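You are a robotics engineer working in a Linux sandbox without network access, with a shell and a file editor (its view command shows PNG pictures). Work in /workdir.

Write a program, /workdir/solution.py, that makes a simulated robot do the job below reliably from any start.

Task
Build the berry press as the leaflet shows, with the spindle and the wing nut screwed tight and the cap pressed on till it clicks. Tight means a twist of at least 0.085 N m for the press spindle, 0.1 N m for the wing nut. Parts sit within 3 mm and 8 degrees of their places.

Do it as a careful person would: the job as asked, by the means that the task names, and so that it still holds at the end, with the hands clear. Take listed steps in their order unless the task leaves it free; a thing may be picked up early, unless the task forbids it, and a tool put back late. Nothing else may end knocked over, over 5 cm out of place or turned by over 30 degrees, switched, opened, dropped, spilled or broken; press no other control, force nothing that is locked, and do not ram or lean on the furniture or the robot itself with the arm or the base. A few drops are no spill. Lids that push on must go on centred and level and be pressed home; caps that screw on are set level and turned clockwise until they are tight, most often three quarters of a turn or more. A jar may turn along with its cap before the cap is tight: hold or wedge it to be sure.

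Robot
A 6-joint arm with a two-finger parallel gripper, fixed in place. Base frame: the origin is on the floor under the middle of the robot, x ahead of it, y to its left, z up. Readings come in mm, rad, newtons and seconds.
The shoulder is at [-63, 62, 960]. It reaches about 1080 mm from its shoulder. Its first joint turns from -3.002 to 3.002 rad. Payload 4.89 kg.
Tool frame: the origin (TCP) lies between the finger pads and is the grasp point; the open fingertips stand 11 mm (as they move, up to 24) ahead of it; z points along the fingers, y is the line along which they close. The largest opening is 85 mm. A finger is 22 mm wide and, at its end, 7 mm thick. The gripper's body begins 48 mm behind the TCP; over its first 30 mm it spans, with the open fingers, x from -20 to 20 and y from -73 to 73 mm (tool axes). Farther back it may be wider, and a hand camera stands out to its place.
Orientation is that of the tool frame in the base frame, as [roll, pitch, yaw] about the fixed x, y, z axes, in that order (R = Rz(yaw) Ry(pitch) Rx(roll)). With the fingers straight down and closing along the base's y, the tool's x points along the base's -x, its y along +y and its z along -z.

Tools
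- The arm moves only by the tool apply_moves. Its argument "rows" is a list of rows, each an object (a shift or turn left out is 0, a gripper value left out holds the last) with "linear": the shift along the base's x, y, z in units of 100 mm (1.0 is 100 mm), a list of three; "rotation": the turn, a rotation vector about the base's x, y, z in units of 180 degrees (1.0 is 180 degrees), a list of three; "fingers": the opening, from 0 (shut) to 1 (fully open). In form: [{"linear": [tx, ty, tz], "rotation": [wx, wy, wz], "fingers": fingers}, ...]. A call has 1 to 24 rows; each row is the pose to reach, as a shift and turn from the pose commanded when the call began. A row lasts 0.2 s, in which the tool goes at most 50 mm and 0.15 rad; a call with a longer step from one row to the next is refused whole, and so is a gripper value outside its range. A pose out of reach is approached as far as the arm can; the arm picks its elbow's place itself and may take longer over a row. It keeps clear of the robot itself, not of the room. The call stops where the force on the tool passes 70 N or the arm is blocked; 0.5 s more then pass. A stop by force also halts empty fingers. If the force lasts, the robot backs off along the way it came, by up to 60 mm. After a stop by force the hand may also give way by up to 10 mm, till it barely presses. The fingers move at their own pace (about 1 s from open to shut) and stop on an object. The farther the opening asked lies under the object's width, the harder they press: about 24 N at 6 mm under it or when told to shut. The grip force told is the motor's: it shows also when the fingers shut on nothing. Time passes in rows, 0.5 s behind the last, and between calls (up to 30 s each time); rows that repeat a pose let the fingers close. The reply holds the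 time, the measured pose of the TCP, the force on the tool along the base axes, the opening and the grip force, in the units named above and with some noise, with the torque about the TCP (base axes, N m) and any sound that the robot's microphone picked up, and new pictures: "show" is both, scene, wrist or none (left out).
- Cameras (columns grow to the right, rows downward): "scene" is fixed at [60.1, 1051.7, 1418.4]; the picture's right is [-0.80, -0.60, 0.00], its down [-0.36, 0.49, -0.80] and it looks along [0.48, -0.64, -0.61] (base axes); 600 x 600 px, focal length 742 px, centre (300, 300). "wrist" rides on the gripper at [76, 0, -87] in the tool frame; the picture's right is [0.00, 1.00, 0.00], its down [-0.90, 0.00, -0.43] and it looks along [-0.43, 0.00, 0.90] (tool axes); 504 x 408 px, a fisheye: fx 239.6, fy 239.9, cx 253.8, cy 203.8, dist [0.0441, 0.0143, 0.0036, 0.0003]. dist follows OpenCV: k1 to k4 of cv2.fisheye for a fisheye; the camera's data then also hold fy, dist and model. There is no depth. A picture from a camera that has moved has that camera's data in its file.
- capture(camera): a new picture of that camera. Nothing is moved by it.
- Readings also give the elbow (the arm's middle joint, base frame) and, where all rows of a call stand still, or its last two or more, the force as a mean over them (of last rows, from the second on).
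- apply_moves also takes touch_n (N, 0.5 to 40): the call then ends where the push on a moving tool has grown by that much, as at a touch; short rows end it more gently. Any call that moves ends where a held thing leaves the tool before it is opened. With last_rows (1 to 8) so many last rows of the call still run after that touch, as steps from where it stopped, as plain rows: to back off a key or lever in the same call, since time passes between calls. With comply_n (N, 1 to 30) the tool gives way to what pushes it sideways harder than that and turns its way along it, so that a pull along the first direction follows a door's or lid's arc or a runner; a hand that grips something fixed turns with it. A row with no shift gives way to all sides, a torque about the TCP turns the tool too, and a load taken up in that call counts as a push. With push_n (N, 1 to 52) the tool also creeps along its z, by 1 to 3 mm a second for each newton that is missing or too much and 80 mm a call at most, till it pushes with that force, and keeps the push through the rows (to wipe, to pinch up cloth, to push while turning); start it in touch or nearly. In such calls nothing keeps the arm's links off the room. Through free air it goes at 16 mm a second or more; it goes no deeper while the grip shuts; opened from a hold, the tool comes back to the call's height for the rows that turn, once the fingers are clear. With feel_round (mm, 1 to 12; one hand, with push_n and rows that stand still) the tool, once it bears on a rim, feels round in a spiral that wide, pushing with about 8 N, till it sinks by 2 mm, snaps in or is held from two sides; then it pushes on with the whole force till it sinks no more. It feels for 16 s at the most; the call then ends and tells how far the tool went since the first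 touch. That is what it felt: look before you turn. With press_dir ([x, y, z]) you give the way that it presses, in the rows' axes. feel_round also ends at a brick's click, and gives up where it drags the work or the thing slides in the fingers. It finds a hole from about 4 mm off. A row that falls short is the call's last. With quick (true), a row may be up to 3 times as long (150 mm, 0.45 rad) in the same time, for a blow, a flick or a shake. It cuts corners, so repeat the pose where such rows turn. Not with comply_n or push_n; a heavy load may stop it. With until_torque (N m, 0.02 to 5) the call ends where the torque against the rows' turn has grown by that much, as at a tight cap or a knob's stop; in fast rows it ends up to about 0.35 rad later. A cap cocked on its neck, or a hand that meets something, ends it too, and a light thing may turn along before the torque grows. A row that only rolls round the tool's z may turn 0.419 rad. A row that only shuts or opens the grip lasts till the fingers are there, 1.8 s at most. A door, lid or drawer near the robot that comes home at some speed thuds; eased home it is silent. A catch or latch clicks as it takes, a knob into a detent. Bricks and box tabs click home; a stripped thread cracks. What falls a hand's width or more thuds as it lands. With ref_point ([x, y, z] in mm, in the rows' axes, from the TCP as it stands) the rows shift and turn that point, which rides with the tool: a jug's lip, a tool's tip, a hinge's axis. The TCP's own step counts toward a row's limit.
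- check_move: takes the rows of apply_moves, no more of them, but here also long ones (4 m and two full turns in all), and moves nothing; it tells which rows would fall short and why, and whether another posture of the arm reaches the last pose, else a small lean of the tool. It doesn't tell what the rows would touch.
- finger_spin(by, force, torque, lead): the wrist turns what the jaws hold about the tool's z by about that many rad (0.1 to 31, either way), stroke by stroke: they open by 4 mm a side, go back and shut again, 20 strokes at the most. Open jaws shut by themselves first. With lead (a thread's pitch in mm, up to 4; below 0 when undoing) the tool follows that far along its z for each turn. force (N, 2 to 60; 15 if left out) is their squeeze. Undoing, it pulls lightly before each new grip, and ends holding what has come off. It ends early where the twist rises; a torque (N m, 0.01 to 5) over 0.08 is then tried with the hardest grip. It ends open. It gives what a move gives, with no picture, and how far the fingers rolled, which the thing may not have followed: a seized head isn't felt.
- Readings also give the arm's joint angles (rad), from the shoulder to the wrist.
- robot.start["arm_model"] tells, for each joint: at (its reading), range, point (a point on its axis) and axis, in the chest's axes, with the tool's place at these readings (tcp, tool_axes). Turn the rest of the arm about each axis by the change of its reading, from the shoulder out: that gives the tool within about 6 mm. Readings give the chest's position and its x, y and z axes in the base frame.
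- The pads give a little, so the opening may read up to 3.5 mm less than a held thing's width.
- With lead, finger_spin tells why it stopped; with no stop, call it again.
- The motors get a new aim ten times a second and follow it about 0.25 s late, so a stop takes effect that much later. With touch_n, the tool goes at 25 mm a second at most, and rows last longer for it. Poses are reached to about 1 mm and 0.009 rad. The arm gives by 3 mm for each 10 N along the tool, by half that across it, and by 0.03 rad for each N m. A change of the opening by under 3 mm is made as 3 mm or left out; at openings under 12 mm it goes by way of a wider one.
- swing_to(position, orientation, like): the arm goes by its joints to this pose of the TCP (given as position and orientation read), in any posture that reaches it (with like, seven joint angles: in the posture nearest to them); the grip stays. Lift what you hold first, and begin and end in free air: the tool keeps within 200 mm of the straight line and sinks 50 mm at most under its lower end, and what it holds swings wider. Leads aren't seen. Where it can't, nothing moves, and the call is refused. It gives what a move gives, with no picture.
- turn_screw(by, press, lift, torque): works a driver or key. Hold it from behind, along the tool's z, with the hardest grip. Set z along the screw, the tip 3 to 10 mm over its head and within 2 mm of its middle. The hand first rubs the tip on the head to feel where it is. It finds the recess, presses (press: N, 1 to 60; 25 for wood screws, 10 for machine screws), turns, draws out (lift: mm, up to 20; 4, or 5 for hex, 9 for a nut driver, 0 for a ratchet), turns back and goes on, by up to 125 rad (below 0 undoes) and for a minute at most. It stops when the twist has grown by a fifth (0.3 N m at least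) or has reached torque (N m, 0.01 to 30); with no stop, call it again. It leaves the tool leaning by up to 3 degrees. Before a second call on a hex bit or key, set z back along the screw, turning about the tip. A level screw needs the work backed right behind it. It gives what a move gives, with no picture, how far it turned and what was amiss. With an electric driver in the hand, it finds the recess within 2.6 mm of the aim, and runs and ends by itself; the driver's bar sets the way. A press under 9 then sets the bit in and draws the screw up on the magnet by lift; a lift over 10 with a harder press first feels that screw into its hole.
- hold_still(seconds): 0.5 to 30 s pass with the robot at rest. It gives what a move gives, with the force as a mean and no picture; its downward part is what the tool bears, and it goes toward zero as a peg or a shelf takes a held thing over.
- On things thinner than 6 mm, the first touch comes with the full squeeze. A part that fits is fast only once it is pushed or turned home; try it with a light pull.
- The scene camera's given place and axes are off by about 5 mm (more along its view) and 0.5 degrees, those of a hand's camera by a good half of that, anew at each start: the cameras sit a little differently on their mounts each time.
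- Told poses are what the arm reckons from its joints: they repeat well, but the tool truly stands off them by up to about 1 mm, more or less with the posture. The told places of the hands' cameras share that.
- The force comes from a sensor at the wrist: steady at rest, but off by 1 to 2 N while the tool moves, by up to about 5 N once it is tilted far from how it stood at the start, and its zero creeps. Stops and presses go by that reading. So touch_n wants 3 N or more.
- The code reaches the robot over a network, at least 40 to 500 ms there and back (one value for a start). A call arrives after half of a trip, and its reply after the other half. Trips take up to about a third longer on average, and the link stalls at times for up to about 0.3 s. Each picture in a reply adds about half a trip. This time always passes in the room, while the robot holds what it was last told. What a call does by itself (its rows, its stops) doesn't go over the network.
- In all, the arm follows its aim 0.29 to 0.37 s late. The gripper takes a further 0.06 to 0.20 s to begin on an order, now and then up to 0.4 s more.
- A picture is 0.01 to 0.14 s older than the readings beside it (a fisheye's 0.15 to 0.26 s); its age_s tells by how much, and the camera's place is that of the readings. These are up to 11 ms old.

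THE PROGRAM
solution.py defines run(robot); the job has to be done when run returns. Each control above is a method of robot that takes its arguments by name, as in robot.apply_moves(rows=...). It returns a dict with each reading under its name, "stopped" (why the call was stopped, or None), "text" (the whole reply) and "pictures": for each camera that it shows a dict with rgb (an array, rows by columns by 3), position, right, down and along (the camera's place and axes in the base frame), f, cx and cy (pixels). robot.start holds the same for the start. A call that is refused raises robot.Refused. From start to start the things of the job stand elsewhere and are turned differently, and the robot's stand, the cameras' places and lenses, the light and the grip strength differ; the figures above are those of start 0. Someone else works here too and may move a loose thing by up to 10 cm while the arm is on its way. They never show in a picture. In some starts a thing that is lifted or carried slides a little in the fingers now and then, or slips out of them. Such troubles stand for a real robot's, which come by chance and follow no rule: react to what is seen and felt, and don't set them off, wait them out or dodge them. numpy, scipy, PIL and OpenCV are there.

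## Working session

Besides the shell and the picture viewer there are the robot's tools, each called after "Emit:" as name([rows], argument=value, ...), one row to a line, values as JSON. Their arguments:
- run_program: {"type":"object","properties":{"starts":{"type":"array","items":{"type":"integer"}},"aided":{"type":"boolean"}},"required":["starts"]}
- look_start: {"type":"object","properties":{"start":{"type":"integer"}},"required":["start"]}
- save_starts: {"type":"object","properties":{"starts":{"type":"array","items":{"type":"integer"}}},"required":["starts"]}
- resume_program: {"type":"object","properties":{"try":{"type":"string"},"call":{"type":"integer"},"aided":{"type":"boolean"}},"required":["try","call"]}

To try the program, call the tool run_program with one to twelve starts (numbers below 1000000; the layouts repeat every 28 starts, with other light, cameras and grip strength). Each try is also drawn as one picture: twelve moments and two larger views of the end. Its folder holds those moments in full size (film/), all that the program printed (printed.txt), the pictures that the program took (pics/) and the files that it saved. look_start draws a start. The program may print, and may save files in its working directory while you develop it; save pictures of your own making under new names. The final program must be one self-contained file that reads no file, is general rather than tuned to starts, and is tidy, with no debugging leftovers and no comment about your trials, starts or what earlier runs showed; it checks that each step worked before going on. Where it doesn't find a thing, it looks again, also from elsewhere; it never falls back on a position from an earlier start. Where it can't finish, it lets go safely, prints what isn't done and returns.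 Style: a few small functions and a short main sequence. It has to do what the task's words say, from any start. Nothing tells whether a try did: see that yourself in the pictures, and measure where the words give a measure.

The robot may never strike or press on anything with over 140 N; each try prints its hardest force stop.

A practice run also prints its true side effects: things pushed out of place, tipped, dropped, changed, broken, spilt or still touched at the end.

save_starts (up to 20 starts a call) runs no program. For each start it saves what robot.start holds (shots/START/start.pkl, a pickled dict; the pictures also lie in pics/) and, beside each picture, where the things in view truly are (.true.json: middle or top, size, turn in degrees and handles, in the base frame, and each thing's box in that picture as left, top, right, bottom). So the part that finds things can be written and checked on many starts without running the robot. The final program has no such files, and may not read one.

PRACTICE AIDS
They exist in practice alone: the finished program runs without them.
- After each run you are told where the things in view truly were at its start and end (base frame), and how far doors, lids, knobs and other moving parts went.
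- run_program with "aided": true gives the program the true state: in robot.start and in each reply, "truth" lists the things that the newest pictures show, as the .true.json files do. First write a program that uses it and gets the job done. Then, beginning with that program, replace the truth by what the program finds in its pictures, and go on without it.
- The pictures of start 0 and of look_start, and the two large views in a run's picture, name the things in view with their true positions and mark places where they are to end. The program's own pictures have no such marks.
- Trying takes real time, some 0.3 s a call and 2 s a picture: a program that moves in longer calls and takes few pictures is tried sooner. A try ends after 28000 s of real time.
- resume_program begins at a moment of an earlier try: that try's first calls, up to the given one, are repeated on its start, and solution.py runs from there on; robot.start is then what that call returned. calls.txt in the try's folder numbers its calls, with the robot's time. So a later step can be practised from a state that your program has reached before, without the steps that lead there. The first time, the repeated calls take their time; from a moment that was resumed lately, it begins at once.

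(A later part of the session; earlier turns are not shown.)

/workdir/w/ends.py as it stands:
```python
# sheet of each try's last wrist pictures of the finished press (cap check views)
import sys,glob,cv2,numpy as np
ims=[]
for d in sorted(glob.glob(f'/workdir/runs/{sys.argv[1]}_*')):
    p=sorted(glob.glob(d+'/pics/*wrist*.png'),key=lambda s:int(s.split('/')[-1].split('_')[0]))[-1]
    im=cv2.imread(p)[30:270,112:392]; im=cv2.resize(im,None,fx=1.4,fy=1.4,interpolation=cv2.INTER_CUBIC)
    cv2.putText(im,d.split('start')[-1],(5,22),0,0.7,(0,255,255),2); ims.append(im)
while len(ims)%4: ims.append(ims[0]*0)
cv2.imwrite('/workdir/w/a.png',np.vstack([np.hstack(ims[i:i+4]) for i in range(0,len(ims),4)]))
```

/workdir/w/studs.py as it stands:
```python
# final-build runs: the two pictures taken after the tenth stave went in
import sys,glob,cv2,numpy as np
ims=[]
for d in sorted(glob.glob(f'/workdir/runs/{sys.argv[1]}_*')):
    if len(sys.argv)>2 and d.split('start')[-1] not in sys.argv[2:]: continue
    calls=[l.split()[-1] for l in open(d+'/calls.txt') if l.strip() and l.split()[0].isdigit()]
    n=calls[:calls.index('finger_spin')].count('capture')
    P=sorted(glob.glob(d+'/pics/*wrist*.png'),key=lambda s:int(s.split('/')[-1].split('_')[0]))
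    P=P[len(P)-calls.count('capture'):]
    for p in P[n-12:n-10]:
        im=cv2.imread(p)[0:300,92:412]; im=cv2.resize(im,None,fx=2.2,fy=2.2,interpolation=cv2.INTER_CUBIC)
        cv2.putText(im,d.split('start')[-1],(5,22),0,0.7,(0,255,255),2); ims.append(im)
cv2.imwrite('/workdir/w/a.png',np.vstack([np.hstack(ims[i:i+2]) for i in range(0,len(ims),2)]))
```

Emit:
run_program(starts=[220,221,222,223,224,225,226,227,228,229,230,231], aided=false)

```text
start 220: the program ran to its end; ended at 1291 s after 554 calls; force stops 0; side effects: none; picture: runs/046_start220/film.png
truly, at the start (base frame, mm): iron press pan middle [472.0, 541.0, 769.0], turned -173.0 degrees; oak stave middle [375.0, 850.0, 785.0], turned 0.0 degrees; oak stave middle [375.0, 805.0, 785.0], turned 0.0 degrees; oak stave middle [375.0, 760.0, 785.0], turned 0.0 degrees; oak stave middle [375.0, 715.0, 785.0], turned 0.0 degrees; oak stave middle [375.0, 670.0, 785.0], turned 0.0 degrees; oak stave middle [435.0, 850.0, 785.0], turned 0.0 degrees; oak stave middle [435.0, 805.0, 785.0], turned 0.0 degrees; oak stave middle [435.0, 760.0, 785.0], turned 0.0 degrees; oak stave middle [435.0, 715.0, 785.0], turned 0.0 degrees; oak stave middle [435.0, 670.0, 785.0], turned 0.0 degrees; steel hoop middle [545.0, 760.0, 757.0], turned -90.0 degrees; pressing plate middle [555.0, 260.0, 783.0], turned -90.0 degrees; pressing block middle [450.0, 355.0, 757.0], turned -90.0 degrees; pressing block middle [380.0, 355.0, 757.0], turned -90.0 degrees; thrust washer middle [369.0, 235.0, 754.0], turned 102.0 degrees
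truly, at the end (base frame, mm): iron press pan middle [472.0, 541.0, 769.0], turned -173.0 degrees; oak stave middle [463.0, 483.0, 809.0], turned -11.0 degrees; oak stave middle [510.0, 564.0, 809.0], turned -47.0 degrees; oak stave middle [438.0, 498.0, 809.0], turned -48.0 degrees; oak stave middle [522.0, 536.0, 809.0], turned 97.0 degrees; oak stave middle [431.0, 554.0, 809.0], turned 61.0 degrees; oak stave middle [425.0, 525.0, 809.0], turned -84.0 degrees; oak stave middle [516.0, 507.0, 809.0], turned 61.0 degrees; oak stave middle [453.0, 575.0, 809.0], turned 25.0 degrees; oak stave middle [494.0, 486.0, 809.0], turned 25.0 degrees; oak stave middle [483.0, 579.0, 809.0], turned -11.0 degrees; steel hoop middle [474.0, 531.0, 835.0], turned 7.0 degrees; pressing plate middle [473.0, 531.0, 817.0], turned -47.0 degrees; pressing block middle [474.0, 531.0, 857.0], turned -174.0 degrees; pressing block middle [474.0, 531.0, 871.0], turned -84.0 degrees; thrust washer middle [474.0, 530.0, 882.0], turned 123.0 degrees
Trying again: the wing nut slipped out of the fingers.
The press is built.

start 221: the program ran to its end; ended at 1190 s after 491 calls; force stops 0; side effects: none; picture: runs/046_start221/film.png
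truly, at the start (base frame, mm): iron press pan middle [467.0, 520.0, 769.0], turned -161.0 degrees; oak stave middle [379.0, 851.0, 785.0], turned 0.0 degrees; oak stave middle [379.0, 806.0, 785.0], turned 0.0 degrees; oak stave middle [378.0, 761.0, 785.0], turned 0.0 degrees; oak stave middle [378.0, 716.0, 785.0], turned 0.0 degrees; oak stave middle [378.0, 671.0, 785.0], turned 0.0 degrees; oak stave middle [439.0, 850.0, 785.0], turned 0.0 degrees; oak stave middle [439.0, 805.0, 785.0], turned 0.0 degrees; oak stave middle [438.0, 760.0, 785.0], turned 0.0 degrees; oak stave middle [438.0, 715.0, 785.0], turned 0.0 degrees; oak stave middle [438.0, 670.0, 785.0], turned 0.0 degrees; steel hoop middle [548.0, 760.0, 757.0], turned -90.0 degrees; pressing plate middle [418.0, 112.0, 778.0], turned 95.0 degrees; pressing block middle [451.0, 355.0, 757.0], turned -90.0 degrees; pressing block middle [381.0, 356.0, 757.0], turned -90.0 degrees; thrust washer middle [354.0, 217.0, 754.0], turned -137.0 degrees
truly, at the end (base frame, mm): iron press pan middle [467.0, 519.0, 769.0], turned -161.0 degrees; oak stave middle [471.0, 461.0, 809.0], turned 1.0 degrees; oak stave middle [497.0, 550.0, 809.0], turned -35.0 degrees; oak stave middle [442.0, 470.0, 809.0], turned -35.0 degrees; oak stave middle [516.0, 526.0, 809.0], turned 109.0 degrees; oak stave middle [423.0, 524.0, 809.0], turned 73.0 degrees; oak stave middle [424.0, 494.0, 809.0], turned -71.0 degrees; oak stave middle [516.0, 495.0, 809.0], turned 73.0 degrees; oak stave middle [440.0, 548.0, 809.0], turned 37.0 degrees; oak stave middle [499.0, 471.0, 809.0], turned 37.0 degrees; oak stave middle [469.0, 558.0, 809.0], turned 1.0 degrees; steel hoop middle [470.0, 510.0, 835.0], turned 19.0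 degrees; pressing plate middle [470.0, 510.0, 817.0], turned 147.0 degrees; pressing block middle [471.0, 510.0, 857.0], turned -161.0 degrees; pressing block middle [470.0, 510.0, 871.0], turned -71.0 degrees; thrust washer middle [470.0, 510.0, 882.0], turned -95.0 degrees
Trying again: the washer slipped out of the fingers.
The press is built.

start 222: the program ran to its end; ended at 1390 s after 513 calls; force stops 0; side effects: none; picture: runs/046_start222/film.png
truly, at the start (base frame, mm): iron press pan middle [325.0, 554.0, 769.0], turned 81.0 degrees; oak stave middle [325.0, 850.0, 785.0], turned 0.0 degrees; oak stave middle [325.0, 805.0, 785.0], turned 0.0 degrees; oak stave middle [325.0, 760.0, 785.0], turned 0.0 degrees; oak stave middle [325.0, 715.0, 785.0], turned 0.0 degrees; oak stave middle [325.0, 670.0, 785.0], turned 0.0 degrees; oak stave middle [385.0, 850.0, 785.0], turned 0.0 degrees; oak stave middle [385.0, 805.0, 785.0], turned 0.0 degrees; oak stave middle [385.0, 760.0, 785.0], turned 0.0 degrees; oak stave middle [385.0, 715.0, 785.0], turned 0.0 degrees; oak stave middle [385.0, 670.0, 785.0], turned 0.0 degrees; steel hoop middle [495.0, 760.0, 757.0], turned -90.0 degrees; pressing plate middle [505.0, 260.0, 783.0], turned -90.0 degrees; pressing block middle [400.0, 355.0, 757.0], turned -90.0 degrees; pressing block middle [299.0, 343.0, 757.0], turned 125.0 degrees; thrust washer middle [400.0, 265.0, 754.0], turned -90.0 degrees
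truly, at the end (base frame, mm): iron press pan middle [325.0, 554.0, 769.0], turned 81.0 degrees; oak stave middle [271.0, 578.0, 809.0], turned 63.0 degrees; oak stave middle [336.0, 513.0, 809.0], turned 27.0 degrees; oak stave middle [293.0, 599.0, 809.0], turned 27.0 degrees; oak stave middle [307.0, 508.0, 809.0], turned -9.0 degrees; oak stave middle [349.0, 590.0, 809.0], turned 135.0 degrees; oak stave middle [323.0, 604.0, 809.0], turned -10.0 degrees; oak stave middle [280.0, 522.0, 809.0], turned 134.0 degrees; oak stave middle [363.0, 563.0, 809.0], turned 99.0 degrees; oak stave middle [266.0, 549.0, 809.0], turned 99.0 degrees; oak stave middle [358.0, 533.0, 809.0], turned 63.0 degrees; steel hoop middle [314.0, 556.0, 835.0], turned 80.0 degrees; pressing plate middle [315.0, 556.0, 817.0], turned -69.0 degrees; pressing block middle [314.0, 556.0, 857.0], turned -99.0 degrees; pressing block middle [314.0, 556.0, 871.0], turned -10.0 degrees; thrust washer middle [315.0, 556.0, 882.0], turned -55.0 degrees
The press is built.

start 223: the program ran to its end; ended at 1119 s after 477 calls; force stops 0; side effects: none; picture: runs/046_start223/film.png
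truly, at the start (base frame, mm): iron press pan middle [583.0, 448.0, 769.0], turned -5.0 degrees; oak stave middle [475.0, 800.0, 785.0], turned 0.0 degrees; oak stave middle [475.0, 755.0, 785.0], turned 0.0 degrees; oak stave middle [475.0, 710.0, 785.0], turned 0.0 degrees; oak stave middle [475.0, 665.0, 785.0], turned 0.0 degrees; oak stave middle [475.0, 620.0, 785.0], turned 0.0 degrees; oak stave middle [535.0, 800.0, 785.0], turned 0.0 degrees; oak stave middle [535.0, 755.0, 785.0], turned 0.0 degrees; oak stave middle [535.0, 710.0, 785.0], turned 0.0 degrees; oak stave middle [535.0, 665.0, 785.0], turned 0.0 degrees; oak stave middle [535.0, 620.0, 785.0], turned 0.0 degrees; steel hoop middle [645.0, 710.0, 757.0], turned -90.0 degrees; pressing plate middle [655.0, 210.0, 783.0], turned -90.0 degrees; pressing block middle [550.0, 305.0, 757.0], turned -90.0 degrees; pressing block middle [446.0, 366.0, 757.0], turned -128.0 degrees; thrust washer middle [550.0, 215.0, 754.0], turned -90.0 degrees
truly, at the end (base frame, mm): iron press pan middle [583.0, 448.0, 769.0], turned -5.0 degrees; oak stave middle [603.0, 503.0, 809.0], turned -23.0 degrees; oak stave middle [542.0, 433.0, 809.0], turned -59.0 degrees; oak stave middle [626.0, 483.0, 809.0], turned -59.0 degrees; oak stave middle [536.0, 463.0, 809.0], turned 85.0 degrees; oak stave middle [620.0, 426.0, 809.0], turned 49.0 degrees; oak stave middle [632.0, 454.0, 809.0], turned 85.0 degrees; oak stave middle [548.0, 490.0, 809.0], turned 49.0 degrees; oak stave middle [595.0, 411.0, 809.0], turned 13.0 degrees; oak stave middle [573.0, 505.0, 809.0], turned 13.0 degrees; oak stave middle [565.0, 414.0, 809.0], turned -23.0 degrees; steel hoop middle [584.0, 459.0, 835.0], turned -5.0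 degrees; pressing plate middle [584.0, 458.0, 817.0], turned -64.0 degrees; pressing block middle [584.0, 459.0, 857.0], turned 175.0 degrees; pressing block middle [583.0, 458.0, 871.0], turned -95.0 degrees; thrust washer middle [584.0, 458.0, 882.0], turned -64.0 degrees
The press is built.

start 224: the program ran to its end; ended at 1162 s after 474 calls; force stops 0; side effects: none; picture: runs/046_start224/film.png
truly, at the start (base frame, mm): iron press pan middle [494.0, 429.0, 769.0], turned 26.0 degrees; oak stave middle [413.0, 750.0, 785.0], turned 1.0 degrees; oak stave middle [414.0, 705.0, 785.0], turned 1.0 degrees; oak stave middle [414.0, 660.0, 785.0], turned 1.0 degrees; oak stave middle [415.0, 615.0, 785.0], turned 1.0 degrees; oak stave middle [416.0, 570.0, 785.0], turned 1.0 degrees; oak stave middle [473.0, 751.0, 785.0], turned 1.0 degrees; oak stave middle [474.0, 706.0, 785.0], turned 1.0 degrees; oak stave middle [474.0, 661.0, 785.0], turned 1.0 degrees; oak stave middle [475.0, 616.0, 785.0], turned 1.0 degrees; oak stave middle [476.0, 571.0, 785.0], turned 1.0 degrees; steel hoop middle [584.0, 663.0, 757.0], turned -89.0 degrees; pressing plate middle [602.0, 163.0, 783.0], turned -89.0 degrees; pressing block middle [496.0, 256.0, 757.0], turned -89.0 degrees; pressing block middle [394.0, 250.0, 757.0], turned -7.0 degrees; thrust washer middle [604.0, 58.0, 754.0], turned -32.0 degrees
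truly, at the end (base frame, mm): iron press pan middle [494.0, 429.0, 769.0], turned 26.0 degrees; oak stave middle [483.0, 486.0, 809.0], turned 8.0 degrees; oak stave middle [467.0, 395.0, 809.0], turned -28.0 degrees; oak stave middle [512.0, 481.0, 809.0], turned -28.0 degrees; oak stave middle [446.0, 417.0, 809.0], turned 116.0 degrees; oak stave middle [537.0, 430.0, 809.0], turned 80.0 degrees; oak stave middle [533.0, 459.0, 809.0], turned 116.0 degrees; oak stave middle [442.0, 446.0, 809.0], turned 80.0 degrees; oak stave middle [523.0, 403.0, 809.0], turned 44.0 degrees; oak stave middle [456.0, 473.0, 809.0], turned 44.0 degrees; oak stave middle [497.0, 390.0, 809.0], turned 8.0 degrees; steel hoop middle [490.0, 437.0, 835.0], turned 26.0 degrees; pressing plate middle [490.0, 439.0, 817.0], turned -63.0 degrees; pressing block middle [490.0, 438.0, 857.0], turned -154.0 degrees; pressing block middle [489.0, 437.0, 871.0], turned 116.0 degrees; thrust washer middle [490.0, 438.0, 882.0], turned -6.0 degrees
The press is built.

start 225: the program ran to its end; ended at 1179 s after 523 calls; force stops 0; side effects: none; picture: runs/046_start225/film.png
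truly, at the start (base frame, mm): iron press pan middle [386.0, 595.0, 769.0], turned -72.0 degrees; oak stave middle [375.0, 900.0, 785.0], turned 0.0 degrees; oak stave middle [375.0, 855.0, 785.0], turned 0.0 degrees; oak stave middle [375.0, 810.0, 785.0], turned 0.0 degrees; oak stave middle [375.0, 765.0, 785.0], turned 0.0 degrees; oak stave middle [375.0, 720.0, 785.0], turned 0.0 degrees; oak stave middle [435.0, 900.0, 785.0], turned 0.0 degrees; oak stave middle [435.0, 855.0, 785.0], turned 0.0 degrees; oak stave middle [435.0, 810.0, 785.0], turned 0.0 degrees; oak stave middle [435.0, 765.0, 785.0], turned 0.0 degrees; oak stave middle [435.0, 720.0, 785.0], turned 0.0 degrees; steel hoop middle [545.0, 810.0, 757.0], turned -90.0 degrees; pressing plate middle [555.0, 310.0, 783.0], turned -90.0 degrees; pressing block middle [450.0, 405.0, 757.0], turned -90.0 degrees; pressing block middle [380.0, 405.0, 757.0], turned -90.0 degrees; thrust washer middle [351.0, 300.0, 754.0], turned -26.0 degrees
truly, at the end (base frame, mm): iron press pan middle [386.0, 595.0, 769.0], turned -72.0 degrees; oak stave middle [445.0, 598.0, 809.0], turned -90.0 degrees; oak stave middle [357.0, 627.0, 809.0], turned -126.0 degrees; oak stave middle [435.0, 569.0, 809.0], turned 54.0 degrees; oak stave middle [380.0, 644.0, 809.0], turned 18.0 degrees; oak stave middle [380.0, 552.0, 809.0], turned -19.0 degrees; oak stave middle [411.0, 552.0, 809.0], turned 18.0 degrees; oak stave middle [411.0, 644.0, 809.0], turned -18.0 degrees; oak stave middle [357.0, 569.0, 809.0], turned 126.0 degrees; oak stave middle [435.0, 626.0, 809.0], turned 126.0 degrees; oak stave middle [347.0, 598.0, 809.0], turned 90.0 degrees; steel hoop middle [397.0, 598.0, 835.0], turned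 108.0 degrees; pressing plate middle [395.0, 597.0, 817.0], turned -71.0 degrees; pressing block middle [396.0, 598.0, 857.0], turned -72.0 degrees; pressing block middle [396.0, 598.0, 871.0], turned 18.0 degrees; thrust washer middle [396.0, 598.0, 882.0], turned -26.0 degrees
Trying again: the fingers missed the hoop.
The press is built.

start 226: the program ran to its end; ended at 1087 s after 480 calls; force stops 0; side effects: none; picture: runs/046_start226/film.png
truly, at the start (base frame, mm): iron press pan middle [539.0, 530.0, 769.0], turned -60.0 degrees; oak stave middle [475.0, 850.0, 785.0], turned 0.0 degrees; oak stave middle [475.0, 805.0, 785.0], turned 0.0 degrees; oak stave middle [475.0, 760.0, 785.0], turned 0.0 degrees; oak stave middle [475.0, 715.0, 785.0], turned 0.0 degrees; oak stave middle [475.0, 670.0, 785.0], turned 0.0 degrees; oak stave middle [535.0, 850.0, 785.0], turned 0.0 degrees; oak stave middle [535.0, 805.0, 785.0], turned 0.0 degrees; oak stave middle [535.0, 760.0, 785.0], turned 0.0 degrees; oak stave middle [535.0, 715.0, 785.0], turned 0.0 degrees; oak stave middle [535.0, 670.0, 785.0], turned 0.0 degrees; steel hoop middle [645.0, 760.0, 757.0], turned -90.0 degrees; pressing plate middle [628.0, 125.0, 779.0], turned -80.0 degrees; pressing block middle [550.0, 355.0, 757.0], turned -90.0 degrees; pressing block middle [445.0, 359.0, 757.0], turned -133.0 degrees; thrust washer middle [436.0, 296.0, 754.0], turned 14.0 degrees
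truly, at the end (base frame, mm): iron press pan middle [539.0, 530.0, 769.0], turned -60.0 degrees; oak stave middle [596.0, 545.0, 809.0], turned -78.0 degrees; oak stave middle [503.0, 554.0, 809.0], turned -114.0 degrees; oak stave middle [593.0, 515.0, 809.0], turned 66.0 degrees; oak stave middle [524.0, 577.0, 809.0], turned 30.0 degrees; oak stave middle [543.0, 486.0, 809.0], turned -6.0 degrees; oak stave middle [572.0, 493.0, 809.0], turned -150.0 degrees; oak stave middle [553.0, 583.0, 809.0], turned -6.0 degrees; oak stave middle [515.0, 499.0, 809.0], turned -42.0 degrees; oak stave middle [580.0, 571.0, 809.0], turned -42.0 degrees; oak stave middle [501.0, 525.0, 809.0], turned 102.0 degrees; steel hoop middle [548.0, 535.0, 835.0], turned 120.0 degrees; pressing plate middle [548.0, 535.0, 817.0], turned -36.0 degrees; pressing block middle [548.0, 535.0, 857.0], turned -60.0 degrees; pressing block middle [548.0, 535.0, 871.0], turned -150.0 degrees; thrust washer middle [548.0, 535.0, 882.0], turned -1.0 degrees
The press is built.

start 227: the program ran to its end; ended at 1270 s after 481 calls; force stops 0; side effects: none; picture: runs/046_start227/film.png
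truly, at the start (base frame, mm): iron press pan middle [533.0, 615.0, 769.0], turned -90.0 degrees; oak stave middle [375.0, 900.0, 785.0], turned 0.0 degrees; oak stave middle [375.0, 855.0, 785.0], turned 0.0 degrees; oak stave middle [375.0, 810.0, 785.0], turned 0.0 degrees; oak stave middle [375.0, 765.0, 785.0], turned 0.0 degrees; oak stave middle [375.0, 720.0, 785.0], turned 0.0 degrees; oak stave middle [435.0, 900.0, 785.0], turned 0.0 degrees; oak stave middle [435.0, 855.0, 785.0], turned 0.0 degrees; oak stave middle [435.0, 810.0, 785.0], turned 0.0 degrees; oak stave middle [435.0, 765.0, 785.0], turned 0.0 degrees; oak stave middle [435.0, 720.0, 785.0], turned 0.0 degrees; steel hoop middle [545.0, 810.0, 757.0], turned -90.0 degrees; pressing plate middle [555.0, 310.0, 783.0], turned -90.0 degrees; pressing block middle [450.0, 405.0, 757.0], turned -90.0 degrees; pressing block middle [340.0, 422.0, 757.0], turned -24.0 degrees; thrust washer middle [525.0, 192.0, 750.0], turned -121.0 degrees
truly, at the end (base frame, mm): iron press pan middle [533.0, 615.0, 769.0], turned -90.0 degrees; oak stave middle [589.0, 600.0, 809.0], turned -108.0 degrees; oak stave middle [514.0, 655.0, 809.0], turned 36.0 degrees; oak stave middle [571.0, 576.0, 809.0], turned 36.0 degrees; oak stave middle [543.0, 664.0, 809.0], turned 0.0 degrees; oak stave middle [514.0, 575.0, 809.0], turned -36.0 degrees; oak stave middle [543.0, 566.0, 809.0], turned 180.0 degrees; oak stave middle [572.0, 654.0, 809.0], turned -36.0 degrees; oak stave middle [497.0, 600.0, 809.0], turned 108.0 degrees; oak stave middle [589.0, 630.0, 809.0], turned 108.0 degrees; oak stave middle [496.0, 630.0, 809.0], turned 72.0 degrees; steel hoop middle [542.0, 615.0, 835.0], turned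 90.0 degrees; pressing plate middle [543.0, 615.0, 817.0], turned -91.0 degrees; pressing block middle [543.0, 615.0, 857.0], turned -90.0 degrees; pressing block middle [543.0, 615.0, 871.0], turned -1.0 degrees; thrust washer middle [543.0, 614.0, 882.0], turned -179.0 degrees
The press is built.

start 228: the program ran to its end; ended at 1184 s after 482 calls; force stops 0; side effects: none; picture: runs/046_start228/film.png
truly, at the start (base frame, mm): iron press pan middle [644.0, 557.0, 769.0], turned -90.0 degrees; oak stave middle [475.0, 850.0, 785.0], turned 0.0 degrees; oak stave middle [475.0, 805.0, 785.0], turned 0.0 degrees; oak stave middle [475.0, 760.0, 785.0], turned 0.0 degrees; oak stave middle [475.0, 715.0, 785.0], turned 0.0 degrees; oak stave middle [475.0, 670.0, 785.0], turned 0.0 degrees; oak stave middle [535.0, 850.0, 785.0], turned 0.0 degrees; oak stave middle [535.0, 805.0, 785.0], turned 0.0 degrees; oak stave middle [535.0, 760.0, 785.0], turned 0.0 degrees; oak stave middle [535.0, 715.0, 785.0], turned 0.0 degrees; oak stave middle [535.0, 670.0, 785.0], turned 0.0 degrees; steel hoop middle [645.0, 760.0, 757.0], turned -90.0 degrees; pressing plate middle [507.0, 116.0, 778.0], turned 79.0 degrees; pressing block middle [550.0, 355.0, 757.0], turned -90.0 degrees; pressing block middle [443.0, 387.0, 757.0], turned -14.0 degrees; thrust washer middle [617.0, 97.0, 744.0], turned -49.0 degrees
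truly, at the end (base frame, mm): iron press pan middle [644.0, 557.0, 769.0], turned -90.0 degrees; oak stave middle [700.0, 542.0, 809.0], turned -108.0 degrees; oak stave middle [626.0, 597.0, 809.0], turned 36.0 degrees; oak stave middle [682.0, 518.0, 809.0], turned 36.0 degrees; oak stave middle [654.0, 606.0, 809.0], turned 0.0 degrees; oak stave middle [625.0, 518.0, 809.0], turned -36.0 degrees; oak stave middle [653.0, 509.0, 809.0], turned 180.0 degrees; oak stave middle [682.0, 596.0, 809.0], turned -36.0 degrees; oak stave middle [607.0, 543.0, 809.0], turned 108.0 degrees; oak stave middle [700.0, 572.0, 809.0], turned 108.0 degrees; oak stave middle [608.0, 573.0, 809.0], turned 72.0 degrees; steel hoop middle [654.0, 557.0, 835.0], turned -90.0 degrees; pressing plate middle [653.0, 557.0, 817.0], turned 104.0 degrees; pressing block middle [654.0, 557.0, 857.0], turned -90.0 degrees; pressing block middle [654.0, 558.0, 871.0], turned 0.0 degrees; thrust washer middle [654.0, 558.0, 882.0], turned -35.0 degrees
The press is built.

start 229: the program ran to its end; ended at 1369 s after 587 calls; force stops 0; side effects: none; picture: runs/046_start229/film.png
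truly, at the start (base frame, mm): iron press pan middle [516.0, 410.0, 769.0], turned -13.0 degrees; oak stave middle [425.0, 750.0, 785.0], turned 0.0 degrees; oak stave middle [425.0, 705.0, 785.0], turned 0.0 degrees; oak stave middle [425.0, 660.0, 785.0], turned 0.0 degrees; oak stave middle [425.0, 615.0, 785.0], turned 0.0 degrees; oak stave middle [425.0, 570.0, 785.0], turned 0.0 degrees; oak stave middle [485.0, 750.0, 785.0], turned 0.0 degrees; oak stave middle [485.0, 705.0, 785.0], turned 0.0 degrees; oak stave middle [485.0, 660.0, 785.0], turned 0.0 degrees; oak stave middle [485.0, 615.0, 785.0], turned 0.0 degrees; oak stave middle [485.0, 570.0, 785.0], turned 0.0 degrees; steel hoop middle [595.0, 660.0, 757.0], turned -90.0 degrees; pressing plate middle [605.0, 160.0, 783.0], turned -90.0 degrees; pressing block middle [500.0, 255.0, 757.0], turned -90.0 degrees; pressing block middle [395.0, 259.0, 757.0], turned 75.0 degrees; thrust washer middle [500.0, 165.0, 754.0], turned -90.0 degrees
truly, at the end (base frame, mm): iron press pan middle [516.0, 410.0, 769.0], turned -13.0 degrees; oak stave middle [543.0, 462.0, 809.0], turned -31.0 degrees; oak stave middle [473.0, 401.0, 809.0], turned 113.0 degrees; oak stave middle [562.0, 439.0, 809.0], turned 113.0 degrees; oak stave middle [471.0, 431.0, 809.0], turned 77.0 degrees; oak stave middle [493.0, 378.0, 809.0], turned -31.0 degrees; oak stave middle [565.0, 409.0, 809.0], turned 77.0 degrees; oak stave middle [486.0, 457.0, 809.0], turned 41.0 degrees; oak stave middle [522.0, 372.0, 809.0], turned 5.0 degrees; oak stave middle [513.0, 468.0, 809.0], turned 5.0 degrees; oak stave middle [549.0, 383.0, 809.0], turned -139.0 degrees; steel hoop middle [518.0, 420.0, 835.0], turned -13.0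 degrees; pressing plate middle [518.0, 420.0, 817.0], turned -72.0 degrees; pressing block middle [518.0, 419.0, 857.0], turned 167.0 degrees; pressing block middle [518.0, 420.0, 871.0], turned 77.0 degrees; thrust washer middle [518.0, 420.0, 882.0], turned -88.0 degrees
Trying again: the stave slipped out of the fingers.
Trying again: the fingers missed the stave.
Trying again: the fingers missed the stave.
The press is built.

start 230: the program ran to its end; ended at 1096 s after 491 calls; force stops 0; side effects: none; picture: runs/046_start230/film.png
truly, at the start (base frame, mm): iron press pan middle [529.0, 539.0, 769.0], turned -63.0 degrees; oak stave middle [475.0, 850.0, 785.0], turned 0.0 degrees; oak stave middle [475.0, 805.0, 785.0], turned 0.0 degrees; oak stave middle [475.0, 760.0, 785.0], turned 0.0 degrees; oak stave middle [475.0, 715.0, 785.0], turned 0.0 degrees; oak stave middle [475.0, 670.0, 785.0], turned 0.0 degrees; oak stave middle [535.0, 850.0, 785.0], turned 0.0 degrees; oak stave middle [535.0, 805.0, 785.0], turned 0.0 degrees; oak stave middle [535.0, 760.0, 785.0], turned 0.0 degrees; oak stave middle [535.0, 715.0, 785.0], turned 0.0 degrees; oak stave middle [535.0, 670.0, 785.0], turned 0.0 degrees; steel hoop middle [645.0, 760.0, 757.0], turned -90.0 degrees; pressing plate middle [655.0, 260.0, 783.0], turned -90.0 degrees; pressing block middle [550.0, 355.0, 757.0], turned -90.0 degrees; pressing block middle [447.0, 385.0, 757.0], turned 28.0 degrees; thrust washer middle [575.0, 77.0, 744.0], turned -22.0 degrees
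truly, at the end (base frame, mm): iron press pan middle [529.0, 538.0, 769.0], turned -63.0 degrees; oak stave middle [587.0, 550.0, 809.0], turned -82.0 degrees; oak stave middle [496.0, 565.0, 809.0], turned -117.0 degrees; oak stave middle [581.0, 520.0, 809.0], turned 62.0 degrees; oak stave middle [517.0, 586.0, 809.0], turned 27.0 degrees; oak stave middle [530.0, 495.0, 809.0], turned -9.0 degrees; oak stave middle [560.0, 499.0, 809.0], turned 27.0 degrees; oak stave middle [546.0, 591.0, 809.0], turned -9.0 degrees; oak stave middle [504.0, 508.0, 809.0], turned -45.0 degrees; oak stave middle [572.0, 577.0, 809.0], turned -46.0 degrees; oak stave middle [490.0, 535.0, 809.0], turned 98.0 degrees; steel hoop middle [539.0, 541.0, 835.0], turned 117.0 degrees; pressing plate middle [538.0, 543.0, 817.0], turned -94.0 degrees; pressing block middle [538.0, 543.0, 857.0], turned -64.0 degrees; pressing block middle [538.0, 543.0, 871.0], turned 27.0 degrees; thrust washer middle [538.0, 543.0, 882.0], turned 20.0 degrees
Trying again: the plate slipped out of the fingers.
The press is built.

start 231: the program ran to its end; ended at 1196 s after 504 calls; force stops 0; side effects: none; picture: runs/046_start231/film.png
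truly, at the start (base frame, mm): iron press pan middle [533.0, 491.0, 769.0], turned -9.0 degrees; oak stave middle [375.0, 800.0, 785.0], turned 0.0 degrees; oak stave middle [375.0, 755.0, 785.0], turned 0.0 degrees; oak stave middle [375.0, 710.0, 785.0], turned 0.0 degrees; oak stave middle [375.0, 665.0, 785.0], turned 0.0 degrees; oak stave middle [375.0, 620.0, 785.0], turned 0.0 degrees; oak stave middle [435.0, 800.0, 785.0], turned 0.0 degrees; oak stave middle [435.0, 755.0, 785.0], turned 0.0 degrees; oak stave middle [435.0, 710.0, 785.0], turned 0.0 degrees; oak stave middle [435.0, 665.0, 785.0], turned 0.0 degrees; oak stave middle [435.0, 620.0, 785.0], turned 0.0 degrees; steel hoop middle [545.0, 710.0, 757.0], turned -90.0 degrees; pressing plate middle [555.0, 210.0, 783.0], turned -90.0 degrees; pressing block middle [450.0, 305.0, 757.0], turned -90.0 degrees; pressing block middle [346.0, 362.0, 757.0], turned -151.0 degrees; thrust washer middle [450.0, 215.0, 754.0], turned -90.0 degrees
truly, at the end (base frame, mm): iron press pan middle [534.0, 491.0, 769.0], turned -9.0 degrees; oak stave middle [557.0, 544.0, 809.0], turned -27.0 degrees; oak stave middle [492.0, 478.0, 809.0], turned 117.0 degrees; oak stave middle [578.0, 523.0, 809.0], turned 117.0 degrees; oak stave middle [488.0, 508.0, 809.0], turned 81.0 degrees; oak stave middle [570.0, 466.0, 809.0], turned 45.0 degrees; oak stave middle [583.0, 493.0, 809.0], turned 81.0 degrees; oak stave middle [501.0, 535.0, 809.0], turned 45.0 degrees; oak stave middle [543.0, 453.0, 809.0], turned 9.0 degrees; oak stave middle [527.0, 548.0, 809.0], turned 10.0 degrees; oak stave middle [513.0, 458.0, 809.0], turned -27.0 degrees; steel hoop middle [536.0, 500.0, 835.0], turned 171.0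 degrees; pressing plate middle [535.0, 500.0, 817.0], turned -69.0 degrees; pressing block middle [536.0, 500.0, 857.0], turned 171.0 degrees; pressing block middle [536.0, 501.0, 871.0], turned -99.0 degrees; thrust washer middle [535.0, 500.0, 882.0], turned -84.0 degrees
Trying again: the hoop slipped out of the fingers.
The press is built.
```

```bash
cd /workdir && python3 w/studs.py 046 229 && cp w/a.png w/b.png && python3 w/ends.py 046 && md5sum solution.py && cmp solution.py runs/046_start231/solution.py && cat runs/04[56]_*/printed.txt | sort | uniq -c && grep -l "Trying again" runs/04[56]_*/printed.txt | wc -l && grep -l slipped runs/04[56]_*/printed.txt | wc -l
```

```text
6d5b39641a288d108c442c14c148a177  solution.py
     24 The press is built.
      2 Trying again: the block has moved.
      2 Trying again: the block slipped out of the fingers.
      1 Trying again: the fingers missed the hoop.
      3 Trying again: the fingers missed the stave.
      1 Trying again: the hoop slipped out of the fingers.
      1 Trying again: the plate slipped out of the fingers.
      1 Trying again: the stave did not go in.
      3 Trying again: the stave slipped out of the fingers.
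      2 Trying again: the washer slipped out of the fingers.
      2 Trying again: the wing nut slipped out of the fingers.
11
9
```

View /workdir/w/a.png

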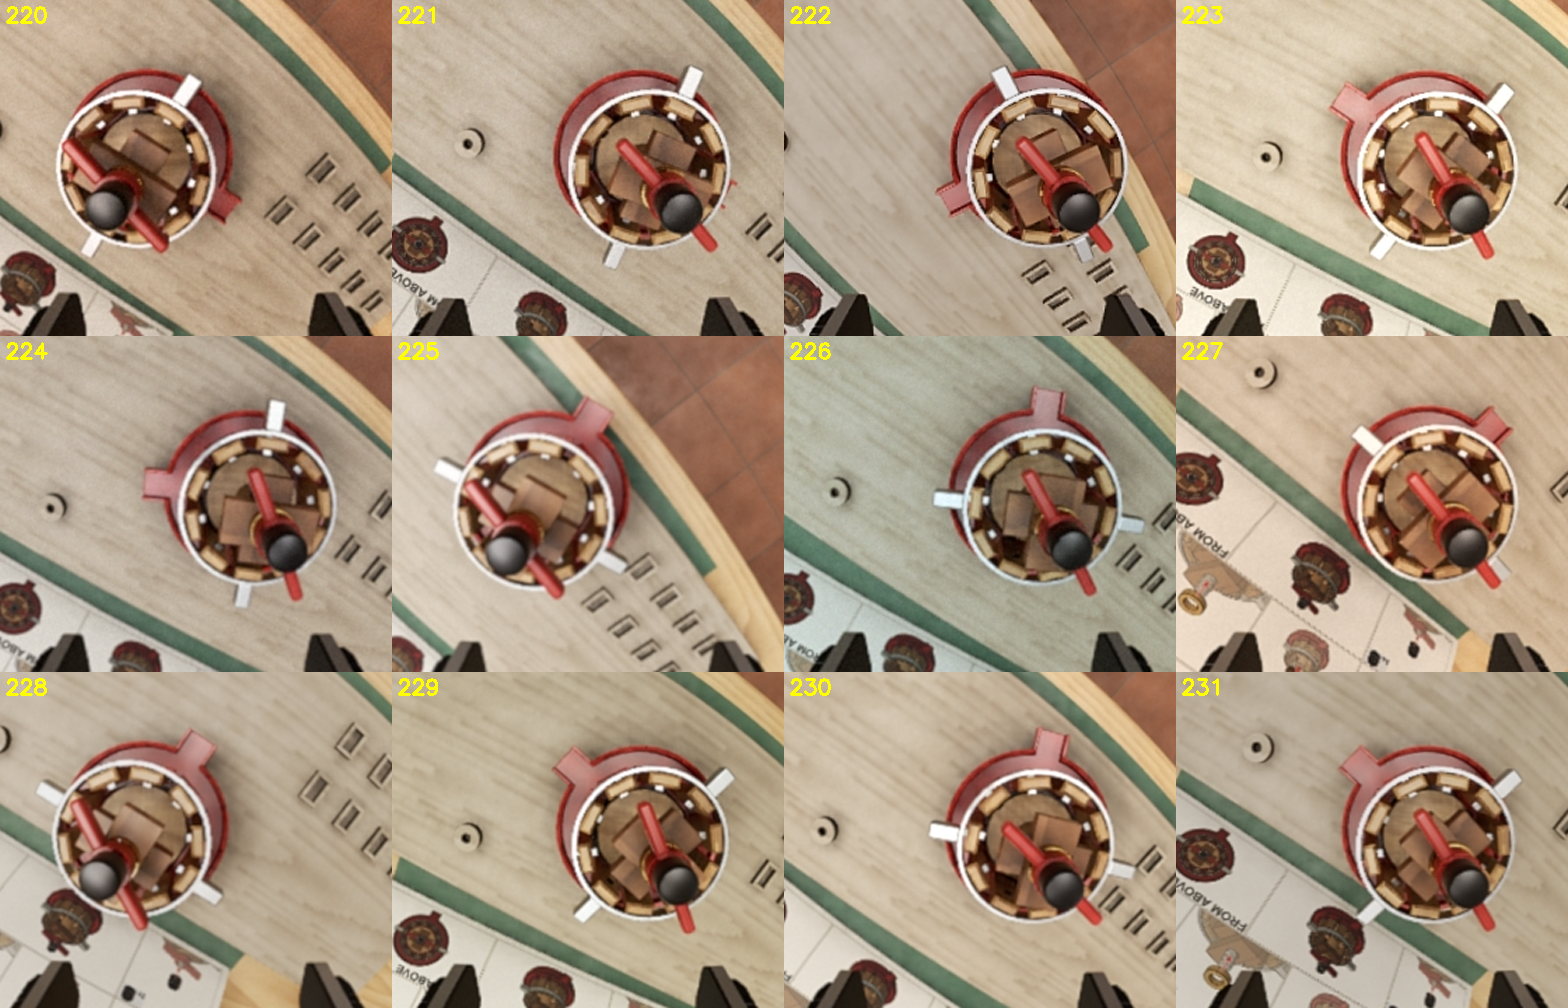

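View /workdir/w/b.png

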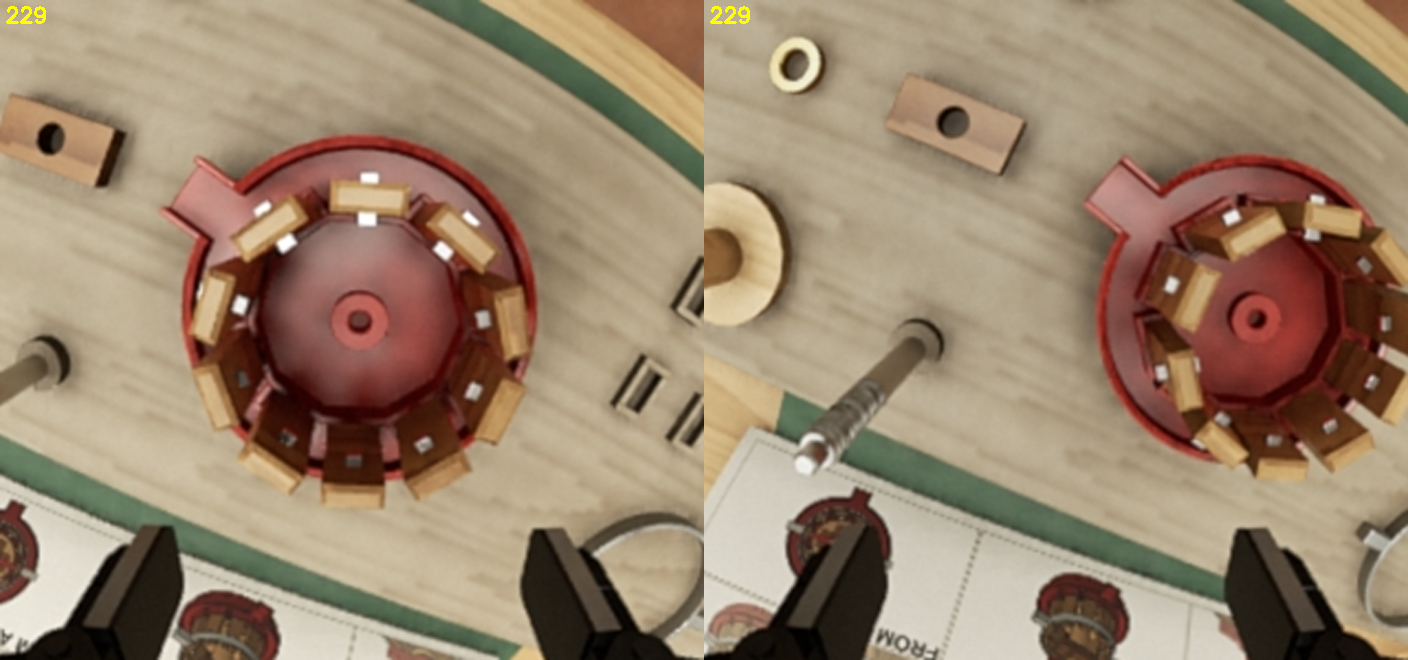

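View /workdir/runs/046_start220/film.png

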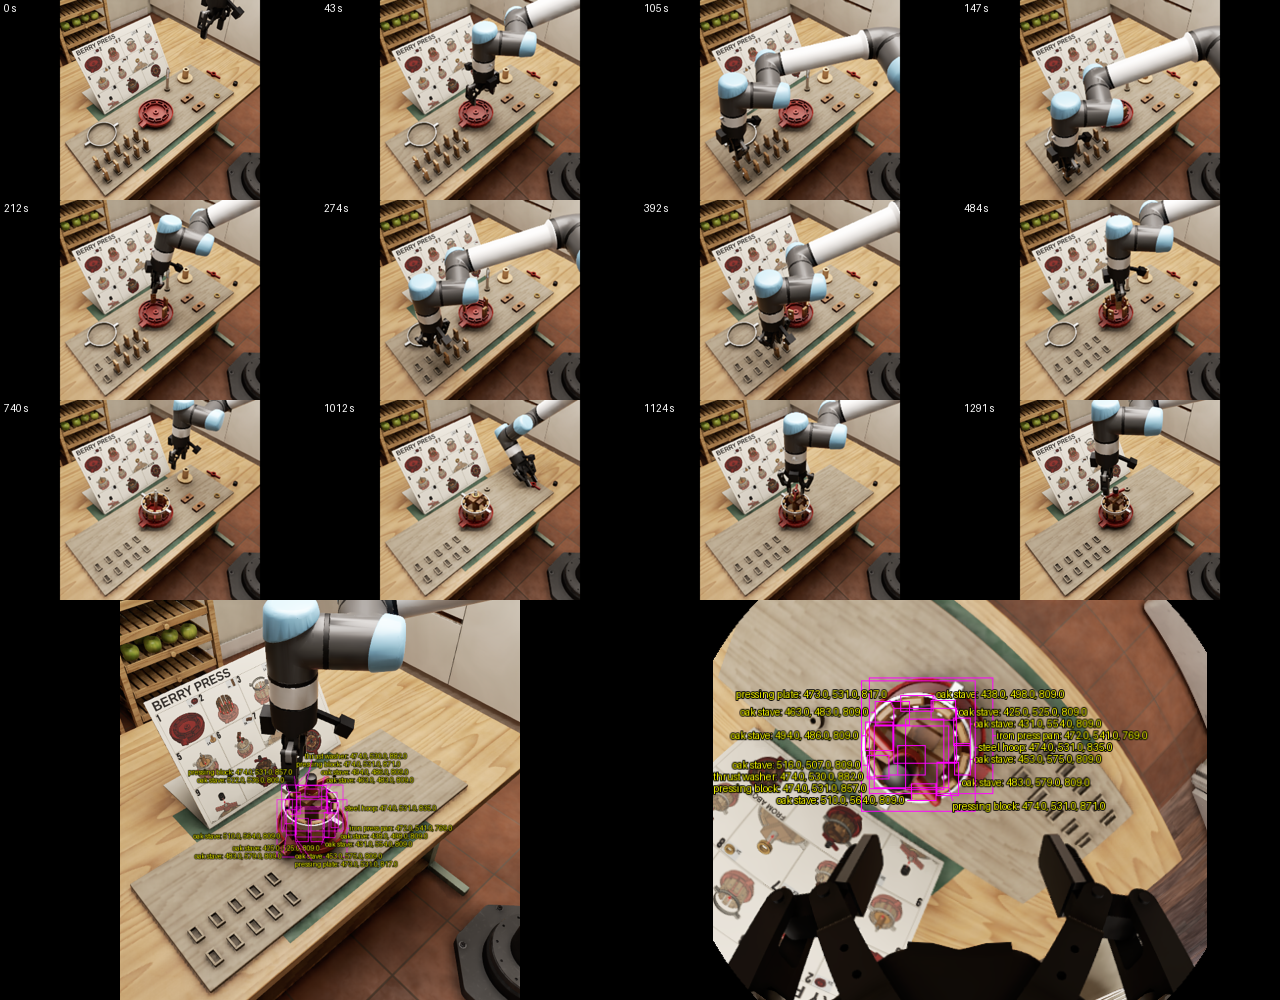

